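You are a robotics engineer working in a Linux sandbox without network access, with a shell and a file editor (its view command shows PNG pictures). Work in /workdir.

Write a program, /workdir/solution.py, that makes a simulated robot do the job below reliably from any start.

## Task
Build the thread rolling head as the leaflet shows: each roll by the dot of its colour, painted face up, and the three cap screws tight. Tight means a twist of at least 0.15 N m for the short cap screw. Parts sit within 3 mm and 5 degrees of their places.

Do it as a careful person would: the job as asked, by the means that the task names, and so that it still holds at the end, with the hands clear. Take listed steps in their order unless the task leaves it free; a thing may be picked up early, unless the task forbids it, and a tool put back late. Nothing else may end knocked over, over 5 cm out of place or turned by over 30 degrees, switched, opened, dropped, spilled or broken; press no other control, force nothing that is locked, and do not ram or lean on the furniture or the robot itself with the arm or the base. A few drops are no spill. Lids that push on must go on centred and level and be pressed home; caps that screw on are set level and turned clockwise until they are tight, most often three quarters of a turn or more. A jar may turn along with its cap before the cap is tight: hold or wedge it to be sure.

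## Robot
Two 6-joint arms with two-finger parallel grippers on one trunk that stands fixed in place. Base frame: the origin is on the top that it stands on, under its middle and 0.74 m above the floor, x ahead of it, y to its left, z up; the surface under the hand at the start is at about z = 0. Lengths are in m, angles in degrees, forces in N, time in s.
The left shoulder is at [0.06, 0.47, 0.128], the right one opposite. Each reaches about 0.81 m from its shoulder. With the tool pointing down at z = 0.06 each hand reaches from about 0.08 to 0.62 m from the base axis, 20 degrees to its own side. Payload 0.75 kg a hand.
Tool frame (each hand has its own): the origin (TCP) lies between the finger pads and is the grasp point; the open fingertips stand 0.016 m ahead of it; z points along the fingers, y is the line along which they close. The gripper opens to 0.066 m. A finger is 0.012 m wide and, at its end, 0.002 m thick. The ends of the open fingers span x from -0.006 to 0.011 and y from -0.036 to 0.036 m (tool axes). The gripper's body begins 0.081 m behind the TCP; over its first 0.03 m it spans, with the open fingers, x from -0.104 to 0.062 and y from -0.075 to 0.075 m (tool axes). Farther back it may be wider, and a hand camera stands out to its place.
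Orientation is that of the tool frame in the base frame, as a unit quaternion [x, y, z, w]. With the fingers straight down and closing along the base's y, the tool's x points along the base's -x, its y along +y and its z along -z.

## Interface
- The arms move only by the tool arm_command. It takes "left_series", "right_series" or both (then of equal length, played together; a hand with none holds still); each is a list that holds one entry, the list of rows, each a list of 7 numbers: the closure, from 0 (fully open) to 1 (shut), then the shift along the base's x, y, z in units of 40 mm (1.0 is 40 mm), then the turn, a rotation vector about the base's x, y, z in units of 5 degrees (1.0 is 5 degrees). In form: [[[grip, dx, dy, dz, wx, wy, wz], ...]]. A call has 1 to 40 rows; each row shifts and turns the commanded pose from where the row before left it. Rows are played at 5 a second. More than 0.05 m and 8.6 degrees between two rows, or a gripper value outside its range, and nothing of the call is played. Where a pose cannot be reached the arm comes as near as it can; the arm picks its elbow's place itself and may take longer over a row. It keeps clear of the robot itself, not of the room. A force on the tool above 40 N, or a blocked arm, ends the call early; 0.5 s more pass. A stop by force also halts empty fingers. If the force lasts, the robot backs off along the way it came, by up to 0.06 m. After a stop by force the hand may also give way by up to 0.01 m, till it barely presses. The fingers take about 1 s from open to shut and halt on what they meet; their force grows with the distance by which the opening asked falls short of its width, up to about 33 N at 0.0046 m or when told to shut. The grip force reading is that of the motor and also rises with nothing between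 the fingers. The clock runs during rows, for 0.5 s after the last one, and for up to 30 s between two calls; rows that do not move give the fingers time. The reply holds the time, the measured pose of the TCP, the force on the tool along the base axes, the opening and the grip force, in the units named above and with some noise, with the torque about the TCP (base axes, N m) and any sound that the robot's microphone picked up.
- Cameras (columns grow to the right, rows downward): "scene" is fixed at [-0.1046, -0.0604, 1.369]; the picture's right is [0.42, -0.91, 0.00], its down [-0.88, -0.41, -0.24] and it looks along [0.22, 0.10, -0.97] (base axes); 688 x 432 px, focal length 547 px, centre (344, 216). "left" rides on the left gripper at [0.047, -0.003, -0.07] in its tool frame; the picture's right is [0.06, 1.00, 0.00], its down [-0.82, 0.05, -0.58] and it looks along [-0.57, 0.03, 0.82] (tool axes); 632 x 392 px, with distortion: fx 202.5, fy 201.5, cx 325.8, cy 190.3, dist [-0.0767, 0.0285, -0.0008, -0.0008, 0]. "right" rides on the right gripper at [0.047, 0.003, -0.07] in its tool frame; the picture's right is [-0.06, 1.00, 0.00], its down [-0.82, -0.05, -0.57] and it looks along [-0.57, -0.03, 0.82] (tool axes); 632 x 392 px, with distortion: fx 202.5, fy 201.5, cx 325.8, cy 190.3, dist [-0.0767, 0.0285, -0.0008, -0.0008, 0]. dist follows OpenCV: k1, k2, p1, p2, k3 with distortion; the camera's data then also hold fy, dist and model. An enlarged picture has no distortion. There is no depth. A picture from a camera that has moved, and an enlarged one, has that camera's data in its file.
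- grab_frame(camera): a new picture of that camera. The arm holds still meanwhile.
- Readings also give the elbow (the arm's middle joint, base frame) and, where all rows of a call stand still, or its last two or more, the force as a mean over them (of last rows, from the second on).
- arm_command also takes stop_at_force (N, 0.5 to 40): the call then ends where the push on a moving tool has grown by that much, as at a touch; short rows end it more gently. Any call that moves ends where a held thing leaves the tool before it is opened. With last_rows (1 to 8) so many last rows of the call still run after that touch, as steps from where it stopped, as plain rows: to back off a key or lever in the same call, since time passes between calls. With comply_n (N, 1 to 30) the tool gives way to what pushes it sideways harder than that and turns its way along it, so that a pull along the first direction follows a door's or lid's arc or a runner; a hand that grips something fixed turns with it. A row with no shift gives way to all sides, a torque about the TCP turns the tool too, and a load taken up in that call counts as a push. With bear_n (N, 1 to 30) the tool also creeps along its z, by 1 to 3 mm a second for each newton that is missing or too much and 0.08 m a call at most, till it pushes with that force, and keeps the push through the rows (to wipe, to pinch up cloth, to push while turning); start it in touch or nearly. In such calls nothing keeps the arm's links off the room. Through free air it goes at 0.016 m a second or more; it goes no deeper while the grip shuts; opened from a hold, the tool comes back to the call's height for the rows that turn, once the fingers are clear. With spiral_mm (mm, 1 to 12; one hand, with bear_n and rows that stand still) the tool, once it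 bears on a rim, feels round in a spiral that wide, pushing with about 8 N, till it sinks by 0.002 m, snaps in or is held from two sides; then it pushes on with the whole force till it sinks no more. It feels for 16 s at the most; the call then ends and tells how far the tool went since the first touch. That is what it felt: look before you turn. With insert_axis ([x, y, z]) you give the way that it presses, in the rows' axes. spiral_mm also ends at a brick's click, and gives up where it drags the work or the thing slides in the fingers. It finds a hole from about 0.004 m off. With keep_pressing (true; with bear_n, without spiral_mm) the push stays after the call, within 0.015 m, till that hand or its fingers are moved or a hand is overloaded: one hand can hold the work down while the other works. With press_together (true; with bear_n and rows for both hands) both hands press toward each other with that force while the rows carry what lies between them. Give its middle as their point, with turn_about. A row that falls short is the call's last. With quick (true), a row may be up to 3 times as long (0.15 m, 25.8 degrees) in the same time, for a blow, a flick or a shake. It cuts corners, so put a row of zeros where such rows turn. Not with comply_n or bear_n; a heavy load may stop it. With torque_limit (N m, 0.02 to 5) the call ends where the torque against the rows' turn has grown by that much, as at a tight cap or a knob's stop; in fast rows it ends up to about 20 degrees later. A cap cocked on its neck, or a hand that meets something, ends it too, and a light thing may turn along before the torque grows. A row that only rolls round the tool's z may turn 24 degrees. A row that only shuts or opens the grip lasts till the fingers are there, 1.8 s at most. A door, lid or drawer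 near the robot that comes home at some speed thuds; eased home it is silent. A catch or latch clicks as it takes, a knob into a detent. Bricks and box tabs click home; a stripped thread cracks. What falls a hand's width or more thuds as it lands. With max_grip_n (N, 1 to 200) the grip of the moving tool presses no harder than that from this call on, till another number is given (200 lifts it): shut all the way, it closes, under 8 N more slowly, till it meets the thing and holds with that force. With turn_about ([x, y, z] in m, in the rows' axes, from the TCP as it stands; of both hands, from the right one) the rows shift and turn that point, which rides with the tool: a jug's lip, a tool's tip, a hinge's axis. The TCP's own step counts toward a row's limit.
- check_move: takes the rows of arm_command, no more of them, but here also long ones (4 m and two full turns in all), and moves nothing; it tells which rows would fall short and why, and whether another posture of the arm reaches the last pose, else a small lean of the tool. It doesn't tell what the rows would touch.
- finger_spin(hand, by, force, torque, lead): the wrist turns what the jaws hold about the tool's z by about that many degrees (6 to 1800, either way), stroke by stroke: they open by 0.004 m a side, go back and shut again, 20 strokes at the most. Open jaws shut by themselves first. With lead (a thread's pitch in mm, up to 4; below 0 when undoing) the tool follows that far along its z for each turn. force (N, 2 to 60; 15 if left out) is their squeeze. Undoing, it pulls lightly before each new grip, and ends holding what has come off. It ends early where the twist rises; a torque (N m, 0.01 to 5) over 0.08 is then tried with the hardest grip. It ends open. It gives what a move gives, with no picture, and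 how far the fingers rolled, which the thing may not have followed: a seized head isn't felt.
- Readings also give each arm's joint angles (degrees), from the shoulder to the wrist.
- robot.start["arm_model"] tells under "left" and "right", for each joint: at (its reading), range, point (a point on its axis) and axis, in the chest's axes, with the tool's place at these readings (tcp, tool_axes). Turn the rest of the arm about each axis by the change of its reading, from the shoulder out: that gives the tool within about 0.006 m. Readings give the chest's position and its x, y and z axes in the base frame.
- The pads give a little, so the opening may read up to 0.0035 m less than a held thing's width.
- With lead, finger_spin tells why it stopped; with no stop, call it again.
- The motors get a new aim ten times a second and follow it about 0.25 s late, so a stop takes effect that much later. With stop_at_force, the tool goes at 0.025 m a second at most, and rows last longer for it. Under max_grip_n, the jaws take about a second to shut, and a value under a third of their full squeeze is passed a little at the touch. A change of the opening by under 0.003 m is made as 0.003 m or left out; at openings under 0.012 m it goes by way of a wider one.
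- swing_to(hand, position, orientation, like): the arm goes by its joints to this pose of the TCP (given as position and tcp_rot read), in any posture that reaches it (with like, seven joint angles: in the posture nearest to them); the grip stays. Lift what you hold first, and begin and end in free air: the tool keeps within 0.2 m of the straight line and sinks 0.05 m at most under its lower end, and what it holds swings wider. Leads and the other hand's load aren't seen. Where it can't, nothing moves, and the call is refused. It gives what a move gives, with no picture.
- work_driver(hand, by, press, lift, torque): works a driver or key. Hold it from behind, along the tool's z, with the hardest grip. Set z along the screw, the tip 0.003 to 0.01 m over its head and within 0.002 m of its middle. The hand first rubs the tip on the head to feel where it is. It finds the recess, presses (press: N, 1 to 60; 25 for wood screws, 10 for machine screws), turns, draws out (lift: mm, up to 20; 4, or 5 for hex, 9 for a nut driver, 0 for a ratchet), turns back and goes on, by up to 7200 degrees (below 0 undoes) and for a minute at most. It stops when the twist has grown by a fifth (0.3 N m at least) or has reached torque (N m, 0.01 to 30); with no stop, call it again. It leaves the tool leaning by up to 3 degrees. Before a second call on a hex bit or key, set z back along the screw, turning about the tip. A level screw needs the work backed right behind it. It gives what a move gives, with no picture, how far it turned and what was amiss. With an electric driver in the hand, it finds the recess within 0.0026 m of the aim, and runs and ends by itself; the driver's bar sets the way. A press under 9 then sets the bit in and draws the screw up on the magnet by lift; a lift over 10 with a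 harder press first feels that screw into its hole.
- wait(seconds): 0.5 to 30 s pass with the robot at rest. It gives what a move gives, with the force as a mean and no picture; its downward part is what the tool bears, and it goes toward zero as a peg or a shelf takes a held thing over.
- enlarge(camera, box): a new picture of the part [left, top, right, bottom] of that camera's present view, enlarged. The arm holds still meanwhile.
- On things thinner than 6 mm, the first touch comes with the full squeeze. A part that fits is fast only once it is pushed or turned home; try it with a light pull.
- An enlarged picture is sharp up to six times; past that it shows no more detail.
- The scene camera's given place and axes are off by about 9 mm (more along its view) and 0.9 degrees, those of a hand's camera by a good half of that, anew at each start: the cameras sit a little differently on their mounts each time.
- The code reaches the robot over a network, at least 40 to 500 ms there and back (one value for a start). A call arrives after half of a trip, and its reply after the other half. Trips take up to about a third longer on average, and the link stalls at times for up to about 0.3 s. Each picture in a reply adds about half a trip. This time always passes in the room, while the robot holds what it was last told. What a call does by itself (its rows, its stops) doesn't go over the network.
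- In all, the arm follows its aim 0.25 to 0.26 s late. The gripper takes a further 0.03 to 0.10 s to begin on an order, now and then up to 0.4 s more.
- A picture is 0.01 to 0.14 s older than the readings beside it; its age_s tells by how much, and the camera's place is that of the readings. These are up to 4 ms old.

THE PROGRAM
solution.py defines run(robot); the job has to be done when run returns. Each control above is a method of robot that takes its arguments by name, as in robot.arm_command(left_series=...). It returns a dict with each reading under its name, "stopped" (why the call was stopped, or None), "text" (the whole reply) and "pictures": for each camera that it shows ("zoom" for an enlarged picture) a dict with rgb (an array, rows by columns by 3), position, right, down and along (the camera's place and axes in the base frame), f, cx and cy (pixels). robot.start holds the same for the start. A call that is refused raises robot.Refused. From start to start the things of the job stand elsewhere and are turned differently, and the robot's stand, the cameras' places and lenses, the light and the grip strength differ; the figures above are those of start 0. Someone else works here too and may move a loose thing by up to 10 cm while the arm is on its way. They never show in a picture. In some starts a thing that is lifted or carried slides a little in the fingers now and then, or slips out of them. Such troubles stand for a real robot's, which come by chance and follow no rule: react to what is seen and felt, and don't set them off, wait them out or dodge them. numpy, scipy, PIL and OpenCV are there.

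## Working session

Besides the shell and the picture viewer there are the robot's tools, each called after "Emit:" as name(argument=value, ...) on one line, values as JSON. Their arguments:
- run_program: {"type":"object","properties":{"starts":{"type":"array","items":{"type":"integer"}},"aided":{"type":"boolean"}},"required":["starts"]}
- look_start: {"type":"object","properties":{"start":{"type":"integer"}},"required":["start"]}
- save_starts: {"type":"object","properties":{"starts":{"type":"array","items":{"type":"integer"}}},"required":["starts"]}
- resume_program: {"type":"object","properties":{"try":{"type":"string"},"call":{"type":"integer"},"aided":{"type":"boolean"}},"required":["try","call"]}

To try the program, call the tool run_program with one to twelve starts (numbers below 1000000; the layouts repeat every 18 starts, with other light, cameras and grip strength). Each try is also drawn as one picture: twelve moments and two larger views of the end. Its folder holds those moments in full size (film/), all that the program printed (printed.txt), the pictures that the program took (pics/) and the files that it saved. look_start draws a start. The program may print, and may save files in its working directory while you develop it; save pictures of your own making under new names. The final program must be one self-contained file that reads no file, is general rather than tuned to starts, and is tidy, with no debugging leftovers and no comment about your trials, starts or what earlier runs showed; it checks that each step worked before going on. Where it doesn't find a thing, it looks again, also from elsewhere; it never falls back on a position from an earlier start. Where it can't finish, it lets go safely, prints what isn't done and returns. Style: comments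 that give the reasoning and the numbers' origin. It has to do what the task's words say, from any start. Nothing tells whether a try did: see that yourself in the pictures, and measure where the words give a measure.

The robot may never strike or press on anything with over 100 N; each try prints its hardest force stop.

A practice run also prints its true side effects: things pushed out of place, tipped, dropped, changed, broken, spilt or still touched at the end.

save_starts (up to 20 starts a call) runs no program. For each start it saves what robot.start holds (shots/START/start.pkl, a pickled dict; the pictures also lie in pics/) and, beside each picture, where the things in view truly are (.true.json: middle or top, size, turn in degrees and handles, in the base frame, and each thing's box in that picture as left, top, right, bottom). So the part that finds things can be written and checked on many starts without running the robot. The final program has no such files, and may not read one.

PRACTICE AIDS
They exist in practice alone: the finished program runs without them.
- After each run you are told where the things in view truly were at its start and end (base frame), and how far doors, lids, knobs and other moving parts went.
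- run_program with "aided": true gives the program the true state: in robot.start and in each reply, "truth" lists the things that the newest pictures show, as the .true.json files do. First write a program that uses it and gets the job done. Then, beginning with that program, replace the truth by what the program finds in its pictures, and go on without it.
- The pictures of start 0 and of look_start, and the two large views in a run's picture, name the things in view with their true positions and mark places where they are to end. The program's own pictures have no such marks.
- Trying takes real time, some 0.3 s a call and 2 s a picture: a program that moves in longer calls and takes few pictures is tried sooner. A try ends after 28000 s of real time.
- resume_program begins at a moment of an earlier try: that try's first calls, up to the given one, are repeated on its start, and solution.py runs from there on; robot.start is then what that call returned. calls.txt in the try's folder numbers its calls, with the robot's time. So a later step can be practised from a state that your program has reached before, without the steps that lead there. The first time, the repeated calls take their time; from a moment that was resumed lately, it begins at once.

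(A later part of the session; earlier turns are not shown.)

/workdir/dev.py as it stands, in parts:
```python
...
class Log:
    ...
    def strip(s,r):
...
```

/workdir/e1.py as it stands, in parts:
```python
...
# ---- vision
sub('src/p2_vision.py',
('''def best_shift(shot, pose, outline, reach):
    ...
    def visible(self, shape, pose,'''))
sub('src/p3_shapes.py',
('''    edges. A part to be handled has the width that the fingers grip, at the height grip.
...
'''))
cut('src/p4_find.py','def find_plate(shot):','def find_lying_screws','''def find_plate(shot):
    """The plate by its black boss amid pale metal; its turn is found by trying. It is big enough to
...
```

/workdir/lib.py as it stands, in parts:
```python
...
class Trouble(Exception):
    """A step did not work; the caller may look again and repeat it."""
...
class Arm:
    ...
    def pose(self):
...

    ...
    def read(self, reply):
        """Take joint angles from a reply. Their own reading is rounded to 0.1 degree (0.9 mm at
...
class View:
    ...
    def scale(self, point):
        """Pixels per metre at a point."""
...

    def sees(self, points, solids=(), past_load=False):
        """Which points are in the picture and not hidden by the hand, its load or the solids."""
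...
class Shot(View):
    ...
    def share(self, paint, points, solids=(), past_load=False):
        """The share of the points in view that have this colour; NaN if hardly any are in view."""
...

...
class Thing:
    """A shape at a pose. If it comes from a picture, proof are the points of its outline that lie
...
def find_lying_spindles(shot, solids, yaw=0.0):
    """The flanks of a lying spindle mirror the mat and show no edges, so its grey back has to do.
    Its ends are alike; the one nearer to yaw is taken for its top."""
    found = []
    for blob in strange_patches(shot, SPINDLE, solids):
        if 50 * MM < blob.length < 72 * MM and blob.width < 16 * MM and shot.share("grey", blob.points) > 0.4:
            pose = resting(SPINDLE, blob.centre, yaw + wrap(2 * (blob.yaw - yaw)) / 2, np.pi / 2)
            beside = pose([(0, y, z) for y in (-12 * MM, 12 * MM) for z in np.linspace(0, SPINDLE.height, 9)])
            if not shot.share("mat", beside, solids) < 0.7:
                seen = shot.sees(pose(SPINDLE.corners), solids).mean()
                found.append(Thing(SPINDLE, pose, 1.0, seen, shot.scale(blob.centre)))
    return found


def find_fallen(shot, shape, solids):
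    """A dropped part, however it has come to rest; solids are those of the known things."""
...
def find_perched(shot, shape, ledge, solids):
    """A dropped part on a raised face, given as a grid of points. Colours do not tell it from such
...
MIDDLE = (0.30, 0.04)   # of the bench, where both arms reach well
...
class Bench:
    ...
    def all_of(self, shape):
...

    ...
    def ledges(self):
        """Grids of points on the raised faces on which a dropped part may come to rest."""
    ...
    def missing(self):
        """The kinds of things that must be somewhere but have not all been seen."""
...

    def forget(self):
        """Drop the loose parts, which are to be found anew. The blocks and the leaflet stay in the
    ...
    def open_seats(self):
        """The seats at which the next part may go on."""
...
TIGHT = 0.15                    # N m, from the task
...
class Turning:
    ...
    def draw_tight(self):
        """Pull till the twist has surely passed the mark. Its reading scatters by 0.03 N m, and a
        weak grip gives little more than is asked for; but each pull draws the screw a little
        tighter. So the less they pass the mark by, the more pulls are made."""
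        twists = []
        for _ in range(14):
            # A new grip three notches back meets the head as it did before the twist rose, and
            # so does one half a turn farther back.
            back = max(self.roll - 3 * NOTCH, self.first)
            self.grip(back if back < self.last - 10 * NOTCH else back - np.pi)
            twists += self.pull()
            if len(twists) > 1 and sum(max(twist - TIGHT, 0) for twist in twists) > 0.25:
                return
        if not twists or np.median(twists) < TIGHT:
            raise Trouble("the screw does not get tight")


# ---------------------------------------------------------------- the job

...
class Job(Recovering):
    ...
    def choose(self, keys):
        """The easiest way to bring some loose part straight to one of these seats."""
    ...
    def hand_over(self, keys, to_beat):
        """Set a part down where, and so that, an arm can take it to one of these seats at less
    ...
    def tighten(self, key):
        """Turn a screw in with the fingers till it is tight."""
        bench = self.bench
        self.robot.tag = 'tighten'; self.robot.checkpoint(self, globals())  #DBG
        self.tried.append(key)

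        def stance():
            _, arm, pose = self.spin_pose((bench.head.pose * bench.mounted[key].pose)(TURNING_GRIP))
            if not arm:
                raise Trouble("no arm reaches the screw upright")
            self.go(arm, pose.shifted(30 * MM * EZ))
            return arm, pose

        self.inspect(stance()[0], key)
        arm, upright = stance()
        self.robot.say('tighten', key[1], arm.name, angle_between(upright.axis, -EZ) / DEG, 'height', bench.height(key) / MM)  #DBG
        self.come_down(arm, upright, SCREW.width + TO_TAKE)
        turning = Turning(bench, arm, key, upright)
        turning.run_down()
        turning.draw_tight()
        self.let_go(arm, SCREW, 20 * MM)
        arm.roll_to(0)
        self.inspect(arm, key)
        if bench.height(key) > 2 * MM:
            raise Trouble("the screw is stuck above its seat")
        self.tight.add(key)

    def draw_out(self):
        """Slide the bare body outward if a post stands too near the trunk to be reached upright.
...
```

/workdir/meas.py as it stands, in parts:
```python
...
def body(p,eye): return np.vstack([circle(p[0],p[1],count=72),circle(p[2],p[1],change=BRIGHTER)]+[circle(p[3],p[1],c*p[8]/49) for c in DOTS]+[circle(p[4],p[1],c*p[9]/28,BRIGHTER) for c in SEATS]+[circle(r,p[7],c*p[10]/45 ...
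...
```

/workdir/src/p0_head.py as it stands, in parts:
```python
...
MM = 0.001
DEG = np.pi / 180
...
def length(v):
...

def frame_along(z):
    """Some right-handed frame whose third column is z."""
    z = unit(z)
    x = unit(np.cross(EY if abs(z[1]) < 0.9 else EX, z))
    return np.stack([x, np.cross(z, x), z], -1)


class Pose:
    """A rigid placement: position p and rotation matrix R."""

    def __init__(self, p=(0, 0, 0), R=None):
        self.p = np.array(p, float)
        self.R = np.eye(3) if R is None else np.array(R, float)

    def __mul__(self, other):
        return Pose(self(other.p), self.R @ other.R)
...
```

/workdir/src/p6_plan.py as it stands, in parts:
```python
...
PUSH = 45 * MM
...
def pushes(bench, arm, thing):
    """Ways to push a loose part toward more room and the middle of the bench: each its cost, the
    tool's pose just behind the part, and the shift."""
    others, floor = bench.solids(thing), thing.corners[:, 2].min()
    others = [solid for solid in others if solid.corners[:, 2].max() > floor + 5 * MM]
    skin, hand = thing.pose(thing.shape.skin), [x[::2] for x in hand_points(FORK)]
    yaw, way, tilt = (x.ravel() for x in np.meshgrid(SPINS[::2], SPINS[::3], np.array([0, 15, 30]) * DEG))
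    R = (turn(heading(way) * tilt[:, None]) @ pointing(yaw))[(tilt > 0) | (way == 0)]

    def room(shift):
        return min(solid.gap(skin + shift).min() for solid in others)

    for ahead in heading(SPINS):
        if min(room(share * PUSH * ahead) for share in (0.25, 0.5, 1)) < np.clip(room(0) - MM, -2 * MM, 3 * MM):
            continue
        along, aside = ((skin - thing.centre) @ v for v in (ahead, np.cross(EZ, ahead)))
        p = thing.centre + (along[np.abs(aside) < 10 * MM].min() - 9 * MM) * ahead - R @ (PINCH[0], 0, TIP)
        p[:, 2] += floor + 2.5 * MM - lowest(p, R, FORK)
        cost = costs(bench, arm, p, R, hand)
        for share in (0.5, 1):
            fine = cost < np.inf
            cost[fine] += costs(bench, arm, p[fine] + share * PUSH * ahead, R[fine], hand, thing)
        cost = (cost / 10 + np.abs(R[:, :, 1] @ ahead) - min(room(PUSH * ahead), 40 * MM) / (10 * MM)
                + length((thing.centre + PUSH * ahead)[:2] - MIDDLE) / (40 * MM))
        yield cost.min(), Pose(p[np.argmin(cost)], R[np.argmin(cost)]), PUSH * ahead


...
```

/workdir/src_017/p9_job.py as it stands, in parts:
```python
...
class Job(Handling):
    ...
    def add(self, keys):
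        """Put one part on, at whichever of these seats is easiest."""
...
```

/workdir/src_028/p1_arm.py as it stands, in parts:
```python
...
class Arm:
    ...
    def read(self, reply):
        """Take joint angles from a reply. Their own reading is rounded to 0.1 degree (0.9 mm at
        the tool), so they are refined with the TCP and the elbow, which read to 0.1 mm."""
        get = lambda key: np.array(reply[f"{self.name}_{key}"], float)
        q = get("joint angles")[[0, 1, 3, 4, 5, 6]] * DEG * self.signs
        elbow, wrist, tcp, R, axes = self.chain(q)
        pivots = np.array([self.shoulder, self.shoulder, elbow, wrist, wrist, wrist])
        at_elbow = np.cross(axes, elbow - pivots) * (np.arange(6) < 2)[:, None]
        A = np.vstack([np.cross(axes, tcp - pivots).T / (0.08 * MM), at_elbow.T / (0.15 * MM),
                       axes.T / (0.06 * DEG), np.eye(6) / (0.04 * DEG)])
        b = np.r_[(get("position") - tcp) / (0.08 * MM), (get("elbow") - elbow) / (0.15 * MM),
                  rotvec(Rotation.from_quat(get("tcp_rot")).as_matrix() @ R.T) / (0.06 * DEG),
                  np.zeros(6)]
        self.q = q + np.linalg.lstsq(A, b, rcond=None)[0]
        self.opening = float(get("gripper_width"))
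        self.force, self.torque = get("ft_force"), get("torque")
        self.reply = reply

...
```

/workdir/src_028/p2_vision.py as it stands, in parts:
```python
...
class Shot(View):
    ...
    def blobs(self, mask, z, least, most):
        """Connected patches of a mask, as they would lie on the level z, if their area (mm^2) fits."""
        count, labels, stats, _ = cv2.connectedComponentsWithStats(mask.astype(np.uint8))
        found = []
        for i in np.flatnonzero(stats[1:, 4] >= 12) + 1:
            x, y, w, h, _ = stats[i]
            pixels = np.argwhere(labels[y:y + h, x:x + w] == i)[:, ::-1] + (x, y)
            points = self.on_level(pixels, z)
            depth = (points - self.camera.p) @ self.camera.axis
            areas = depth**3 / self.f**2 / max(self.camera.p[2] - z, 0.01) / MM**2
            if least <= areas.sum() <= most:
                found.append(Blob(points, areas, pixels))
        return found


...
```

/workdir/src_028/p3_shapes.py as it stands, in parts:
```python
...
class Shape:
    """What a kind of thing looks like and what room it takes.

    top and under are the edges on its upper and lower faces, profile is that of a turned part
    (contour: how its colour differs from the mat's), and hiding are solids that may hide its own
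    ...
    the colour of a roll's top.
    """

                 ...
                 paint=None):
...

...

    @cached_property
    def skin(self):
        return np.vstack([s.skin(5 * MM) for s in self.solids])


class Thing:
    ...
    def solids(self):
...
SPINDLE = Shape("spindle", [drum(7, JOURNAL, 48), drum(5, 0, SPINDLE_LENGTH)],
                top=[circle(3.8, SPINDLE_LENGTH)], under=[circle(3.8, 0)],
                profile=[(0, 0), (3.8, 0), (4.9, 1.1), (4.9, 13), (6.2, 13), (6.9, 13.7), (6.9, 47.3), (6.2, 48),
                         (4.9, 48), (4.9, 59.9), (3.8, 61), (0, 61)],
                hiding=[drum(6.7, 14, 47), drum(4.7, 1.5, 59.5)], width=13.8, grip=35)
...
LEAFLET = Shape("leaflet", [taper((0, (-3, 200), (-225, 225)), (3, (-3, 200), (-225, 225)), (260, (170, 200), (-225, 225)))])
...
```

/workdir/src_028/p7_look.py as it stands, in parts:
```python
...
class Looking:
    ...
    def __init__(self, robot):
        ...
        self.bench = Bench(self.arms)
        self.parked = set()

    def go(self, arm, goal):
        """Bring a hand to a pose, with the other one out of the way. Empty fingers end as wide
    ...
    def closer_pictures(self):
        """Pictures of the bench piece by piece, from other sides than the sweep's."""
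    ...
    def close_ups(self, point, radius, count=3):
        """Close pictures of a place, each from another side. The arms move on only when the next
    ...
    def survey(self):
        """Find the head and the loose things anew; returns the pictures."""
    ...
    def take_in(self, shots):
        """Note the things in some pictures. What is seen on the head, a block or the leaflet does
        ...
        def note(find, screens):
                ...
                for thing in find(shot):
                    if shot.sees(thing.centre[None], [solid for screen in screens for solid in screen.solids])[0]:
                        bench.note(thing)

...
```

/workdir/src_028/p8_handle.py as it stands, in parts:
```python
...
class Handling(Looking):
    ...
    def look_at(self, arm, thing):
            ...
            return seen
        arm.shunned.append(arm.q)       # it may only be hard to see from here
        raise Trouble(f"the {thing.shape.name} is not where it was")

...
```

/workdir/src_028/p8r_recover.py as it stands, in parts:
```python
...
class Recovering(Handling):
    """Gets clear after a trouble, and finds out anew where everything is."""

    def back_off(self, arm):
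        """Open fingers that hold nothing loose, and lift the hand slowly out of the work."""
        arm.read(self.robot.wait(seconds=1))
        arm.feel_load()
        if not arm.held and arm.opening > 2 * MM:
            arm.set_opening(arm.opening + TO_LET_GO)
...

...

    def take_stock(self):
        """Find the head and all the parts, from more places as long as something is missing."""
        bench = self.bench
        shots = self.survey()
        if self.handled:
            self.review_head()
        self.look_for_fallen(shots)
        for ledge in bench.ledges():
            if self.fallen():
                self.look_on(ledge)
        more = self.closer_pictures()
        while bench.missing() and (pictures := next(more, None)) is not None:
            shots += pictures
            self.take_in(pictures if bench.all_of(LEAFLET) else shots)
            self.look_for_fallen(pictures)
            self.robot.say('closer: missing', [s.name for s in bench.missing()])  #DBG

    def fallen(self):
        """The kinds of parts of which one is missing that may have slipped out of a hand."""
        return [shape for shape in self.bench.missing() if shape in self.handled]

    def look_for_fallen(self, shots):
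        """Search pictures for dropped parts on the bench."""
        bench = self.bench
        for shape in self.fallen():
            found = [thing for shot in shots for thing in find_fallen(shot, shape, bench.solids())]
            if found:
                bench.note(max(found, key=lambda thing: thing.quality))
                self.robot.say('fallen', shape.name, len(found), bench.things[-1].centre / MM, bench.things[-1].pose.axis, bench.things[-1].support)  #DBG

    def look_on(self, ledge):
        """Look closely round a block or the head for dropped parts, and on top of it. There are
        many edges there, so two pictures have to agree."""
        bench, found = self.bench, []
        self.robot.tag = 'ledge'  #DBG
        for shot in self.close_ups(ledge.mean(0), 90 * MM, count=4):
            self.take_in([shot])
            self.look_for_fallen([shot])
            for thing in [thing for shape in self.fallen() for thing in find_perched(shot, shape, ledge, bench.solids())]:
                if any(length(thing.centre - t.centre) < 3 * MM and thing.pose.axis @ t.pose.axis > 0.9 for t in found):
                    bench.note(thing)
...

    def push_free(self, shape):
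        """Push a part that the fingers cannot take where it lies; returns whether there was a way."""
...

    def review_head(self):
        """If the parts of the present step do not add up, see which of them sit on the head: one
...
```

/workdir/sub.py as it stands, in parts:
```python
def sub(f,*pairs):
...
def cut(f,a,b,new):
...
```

```bash
cd /workdir; cat > /tmp/e2.py <<'E'
from sub import *
cut('src/p8r_recover.py','    def take_stock(self):','    def push_free','''    def take_stock(self):
        """Find the head and all the parts, from more places as long as something is missing."""
        bench = self.bench
        shots = self.survey()
        if self.handled:
            self.review_head()
        self.hunches = []
        self.look_for_fallen(shots)
        self.follow_hunches()
        for ledge in bench.ledges():
            for shot in self.while_fallen(self.close_ups(ledge.mean(0), 90 * MM, count=4)):
                self.robot.tag = 'ledge'  #DBG
                self.take_in([shot])
                self.look_for_fallen([shot], ledge)
            self.follow_hunches(ledge)
        more = self.closer_pictures()
        while bench.missing() and (pictures := next(more, None)) is not None:
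            shots += pictures
            self.take_in(pictures if bench.all_of(LEAFLET) else shots)
            self.look_for_fallen(pictures)
            self.follow_hunches()
            self.robot.say('closer: missing', [s.name for s in bench.missing()])  #DBG
        if bench.missing() and self.mirages:        # one of these may have been real after all
            self.mirages = []
            self.take_in(shots)

    def fallen(self):
        """The kinds of parts of which one is missing that may have slipped out of a hand."""
        return [shape for shape in self.bench.missing() if shape in self.handled]

    def while_fallen(self, shots):
        """Takes these pictures only as long as such a part is missing."""
        while self.fallen() and (shot := next(shots, None)):
            yield shot

    def look_for_fallen(self, shots, ledge=None):
        """Search pictures for dropped parts, on the bench and on a ledge. From one side, edges and
        shadows can look like a part; so it is a hunch till a picture from elsewhere agrees."""
        bench = self.bench
        for shot in shots:
            for shape in self.fallen():
                found = find_fallen(shot, shape, bench.solids())
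                for thing in found + ([] if ledge is None else find_perched(shot, shape, ledge, bench.solids())):
                    agreeing = [t for eye, t in self.hunches if length(eye - shot.camera.p) > 40 * MM and thing.is_like(t)]
                    self.hunches.append((shot.camera.p, thing))
                    self.robot.say('  hunch', shape.name, thing.centre / MM, thing.pose.axis, thing.support, len(agreeing))  #DBG
                    if agreeing:
                        bench.note(max(agreeing + [thing], key=lambda t: t.quality))
                        self.robot.say('fallen', shape.name, thing.centre / MM, thing.pose.axis)  #DBG

    def follow_hunches(self, ledge=None):
        """Take close pictures of the best few places at which one picture showed a dropped part."""
        for _ in range(3):
            settled = self.bench.things + [thing for _, thing in self.hunches if thing.followed]
            fresh = [thing for _, thing in self.hunches
                     if thing.shape in self.fallen() and not any(thing.is_like(t) for t in settled)]
            if not fresh:
                return
            best = max(fresh, key=lambda thing: thing.quality)
            best.followed = True
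            self.robot.tag = 'hunch'  #DBG
            for shot in self.while_fallen(self.close_ups(best.centre, 70 * MM)):
                self.look_for_fallen([shot], ledge)

''')
sub('src/p8r_recover.py',
('''    """Gets clear after a trouble, and finds out anew where everything is."""
''','''    """Gets clear after a trouble, and finds out anew where everything is."""

    def __init__(self, robot):
        super().__init__(robot)
        self.hunches = []       # sightings of dropped parts, each with the camera's place
        self.followed = []      # those that have been looked into
'''),
('        self.hunches = []\n        self.look_for','        self.hunches, self.followed = [], []\n        self.look_for'),
('''            settled = self.bench.things + [thing for _, thing in self.hunches if thing.followed]
            fresh = [thing for _, thing in self.hunches
                     if thing.shape in self.fallen() and not any(thing.is_like(t) for t in settled)]
''','''            fresh = [thing for _, thing in self.hunches if thing.shape in self.fallen()
                     and not any(map(thing.is_like, self.bench.things + self.followed))]
'''),
('            best.followed = True\n','            self.followed.append(best)\n'))
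sub('src/p3_shapes.py',('''    @cached_property
    def corners(self):''','''    def is_like(self, other):
        """Whether two sightings show the same. A spindle's ends are alike."""
        along = self.pose.axis @ other.pose.axis
        return (self.shape is other.shape and length(self.centre - other.centre) < 6 * MM
                and (abs(along) if self.shape is SPINDLE else along) > np.cos(20 * DEG))

    @cached_property
    def corners(self):'''))
sub('src/p7_look.py',("        self.parked = set()\n","        self.parked = set()\n        self.mirages = []       # sightings that a close look did not bear out\n"),
('''                    if shot.sees(thing.centre[None], [solid for screen in screens for solid in screen.solids])[0]:
                        bench.note(thing)''','''                    in_front = shot.sees(thing.centre[None], [solid for screen in screens for solid in screen.solids])[0]
                    if in_front and not any(map(thing.is_like, self.mirages)):
                        bench.note(thing)'''))
sub('src/p8_handle.py',('''        arm.shunned.append(arm.q)       # it may only be hard to see from here
''','''        self.mirages.append(thing)
        arm.shunned.append(arm.q)       # it may only be hard to see from here
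'''))
sub('src/p6_plan.py',('''        cost = (cost / 10 + np.abs(R[:, :, 1] @ ahead) - min(room(PUSH * ahead), 40 * MM) / (10 * MM)
                + length((thing.centre + PUSH * ahead)[:2] - MIDDLE) / (40 * MM))
''','''        end = (thing.centre + PUSH * ahead)[:2]
        cramped = max(0.2 - min(length(end - fixed.centre[:2]) for fixed in bench.fixed), 0)    # beside the robot
        cost = (cost / 10 + np.abs(R[:, :, 1] @ ahead) + (cramped - min(room(PUSH * ahead), 40 * MM)) / (10 * MM)
                + length(end - MIDDLE) / (40 * MM))
'''))
E
python3 /tmp/e2.py; ./build.sh m_job.py; cat > t7.py <<'E'
# offline: the search for fallen parts on logged pictures
from viz import *; from off2 import ck
import sys
def go(run,n,b):
    J=ck(run,n); J.hunches=[]; J.followed=[]; J.mirages=[]; J.robot.say=lambda *a:(print('   ',*[np.round(x,2) if isinstance(x,(np.ndarray,float)) else x for x in a]) if a[0].strip() in('hunch','fallen') else None)
    lg,notes,A,S=shots(run,lambda p:n<p['i']<b)
    for a in A.values(): a.robot.say=lambda *a:None
    for a in J.arms: a.held=None
    J.bench.forget(); J.take_in(S[:18]); print(run,n,[s.name for s in J.fallen()])
    for s in S:
        if not J.fallen(): print('  done at',s.p['i']); break
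        J.look_for_fallen([s])
    return J
if __name__=='__main__':
    go('runs/028_start72',292,421); go('runs/028_start77',278,411); go('runs/028_start78',169,235)
    for r,n in (('runs/028_start73',375),('runs/028_start74',297)):
        J=go(r,n,n+46); keys=J.bench.open_seats(); c,arm,thing,hold=J.choose(keys); print('  choose',c,arm.name,hold and (thing.pose*hold).axis)
        if c>25:
            J.take=lambda *a:None; J.robot.say=lambda *a:print(*a); print(J.hand_over(keys,c))
E
python3 t7.py 2>&1 | cut -c1-170
```

```text
runs/028_start72 292 ['spindle']
      hunch spindle [ 159.2  -553.62    7.  ] [0.98 0.18 0.  ] 1.0 0
      hunch spindle [ 158.89 -553.55    7.  ] [0.98 0.18 0.  ] 1.0 0
runs/028_start77 278 ['spindle']
      hunch spindle [ 534.69 -457.56    7.  ] [ 0.2  -0.98  0.  ] 1.0 0
runs/028_start78 169 ['spindle']
      hunch spindle [189.33 104.44   7.  ] [0.52 0.85 0.  ] 1.0 0
      hunch spindle [189.53 104.43   7.  ] [0.52 0.85 0.  ] 1.0 0
      hunch spindle [188.34 106.01   7.  ] [0.53 0.85 0.  ] 1.0 2
    fallen spindle [188.34 106.01   7.  ] [0.53 0.85 0.  ]
      hunch spindle [349.33   0.59   7.  ] [0.1  0.99 0.  ] 1.0 0
runs/028_start73 375 ['plate']
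      hunch plate [241.05 214.09  64.69] [ 0.56 -0.52  0.65] 0.73 0
      hunch plate [241.11 214.24  65.37] [ 0.56 -0.52  0.65] 0.73 0
      hunch plate [241.69 213.13  67.22] [ 0.56 -0.52  0.64] 0.93 2
    fallen plate [241.69 213.13  67.22] [ 0.56 -0.52  0.64]
  done at 403
  choose 9.37627534276778 left [-0.48960033  0.46779644 -0.7358383 ]
runs/028_start74 297 ['plate']
      hunch plate [162.46 120.72  39.36] [-0.51  0.7   0.5 ] 0.86 0
      hunch plate [162.91 120.77  39.46] [-0.51  0.71  0.49] 0.89 0
      hunch plate [162.56 120.78  40.08] [-0.5   0.71  0.5 ] 0.83 2
    fallen plate [162.56 120.78  40.08] [-0.5   0.71  0.5 ]
  done at 339
  choose inf left None
hand over plate left 20.052621282905726 [162.55828913 120.77731925  40.08220229] [420. 340.  -0.] [0. 0. 1.]
True
```

```bash
cd /workdir; cat > /tmp/e3.py <<'E'
from sub import *
sub('src/p4_find.py',('''            beside = pose([(0, y, z) for y in (-12 * MM, 12 * MM) for z in np.linspace(0, SPINDLE.height, 9)])
            if not shot.share("mat", beside, solids) < 0.7:
                seen = shot.sees(pose(SPINDLE.corners), solids).mean()
                found.append(Thing(SPINDLE, pose, 1.0, seen, shot.scale(blob.centre)))
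''','''            seen = shot.sees(pose(SPINDLE.corners), solids).mean()
            found.append(Thing(SPINDLE, pose, 1.0, seen, shot.scale(blob.centre)))
'''))
sub('src/p8t_turn.py',('''        tighter. So the less they pass the mark by, the more pulls are made."""''','''        tighter. So the less they pass the mark by, the more pulls are made. Returns their median."""'''),
('''                return
        if not twists or np.median(twists) < TIGHT:
            raise Trouble("the screw does not get tight")
''','''                break
        if not twists or np.median(twists) < TIGHT:
            raise Trouble("the screw does not get tight")
        return np.median(twists)
'''))
sub('src/p9_job.py',('        turning.draw_tight()\n','        twist = turning.draw_tight()\n'),
('        self.tight.add(key)\n','        self.tight.add(key)\n        print(f"Screw {key[1] + 1} is tight, at a twist of {twist:.2f} N m.")\n'))
E
python3 /tmp/e3.py; cat > final.sh <<'E'
#!/bin/bash
# final.sh -> self-contained solution.py
cat src/p*.py > lib.py
{ cat doc.txt; cat src/p*.py m_job.py | grep -v '#DBG'; } > solution.py
python3 -c "import solution"; grep -nE "robot\.(say|note|tag|shot|checkpoint|truth)|DBG|open\(" solution.py; python3 -m pyflakes solution.py 2>/dev/null; wc -l solution.py
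E
chmod +x final.sh; cat > doc.txt <<'E'
"""Builds the thread rolling head as its leaflet shows: the three spindles, a ring on each, each roll
by the dot of its colour with its paint up, the plate, and three cap screws turned tight.

The arms lie millimetres and degrees off their readings, so each is first calibrated on pictures of
the head's body. Everything is then located by fitting its outline to the hand cameras' pictures,
again right before it is touched. A small planner picks the arm, the grip and the way for each part,
with a stop on the bench where one grip will not do. Every step is checked by the fingers' opening
and by a picture; after any trouble the hands get clear, the bench is surveyed anew, and the work goes
on from what is seen. The leaflet names no tool for the screws, and the fingers turn them.
"""
E
./final.sh; python3 - <<'E'
import ast,re
s=open('/workdir/solution.py').read(); t=ast.parse(s)
names=[n.name for n in ast.walk(t) if isinstance(n,(ast.FunctionDef,ast.ClassDef))]
names+=[x.id for n in t.body if isinstance(n,ast.Assign) for x in ast.walk(n) if isinstance(x,ast.Name) and isinstance(x.ctx,ast.Store)]
names+=[n.attr for n in ast.walk(t) if isinstance(n,ast.Attribute) and isinstance(n.ctx,ast.Store)]
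for n in sorted(set(names)):
    loads=[x for x in ast.walk(t) if (isinstance(x,ast.Name) and x.id==n or isinstance(x,ast.Attribute) and x.attr==n) and isinstance(x.ctx,ast.Load)]
    if not loads and not n.startswith('__'): print('unused',n)
for f in ast.walk(t):
    if isinstance(f,ast.FunctionDef):
        st={x.id for x in ast.walk(f) if isinstance(x,ast.Name) and isinstance(x.ctx,ast.Store)}|{a.arg for a in f.args.args}; ld={x.id for x in ast.walk(f) if isinstance(x,ast.Name) and isinstance(x.ctx,ast.Load)}
        if st-ld-{'_','self'}: print(f.name,st-ld-{'_','self'})
import builtins
defined={x.id for x in ast.walk(t) if isinstance(x,ast.Name) and isinstance(x.ctx,ast.Store)}|set(names)|{a.arg for a in ast.walk(t) if isinstance(a,ast.arg)}|{a.asname or a.name for a in ast.walk(t) if isinstance(a,ast.alias)}|set(dir(builtins))|{'trouble'}
print('undefined',{x.id for x in ast.walk(t) if isinstance(x,ast.Name)}-defined)
print('long',sum(len(l)>120 for l in s.split('\n')),max(map(len,s.split('\n'))))
E
```

```text
2383 solution.py
unused _
unused force
unused frame_along
unused run
blobs {'count'}
undefined set()
long 23 130
```

```bash
cd /workdir; cat > /tmp/e4.py <<'E'
from sub import *
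cut('src/p0_head.py','def frame_along','class Pose','')
sub('src/p1_arm.py',('        self.force, self.torque = get("ft_force"), get("torque")\n','        self.torque = get("torque")\n        self.force = get("ft_force")  #DBG\n'))
sub('src/p2_vision.py',('count, labels, stats, _ =','_, labels, stats, _ ='))
E
python3 /tmp/e4.py; ./final.sh; cp solution.py final_029.py; rm -rf src_029; cp -r src src_029
```

```text
2376 solution.py
```

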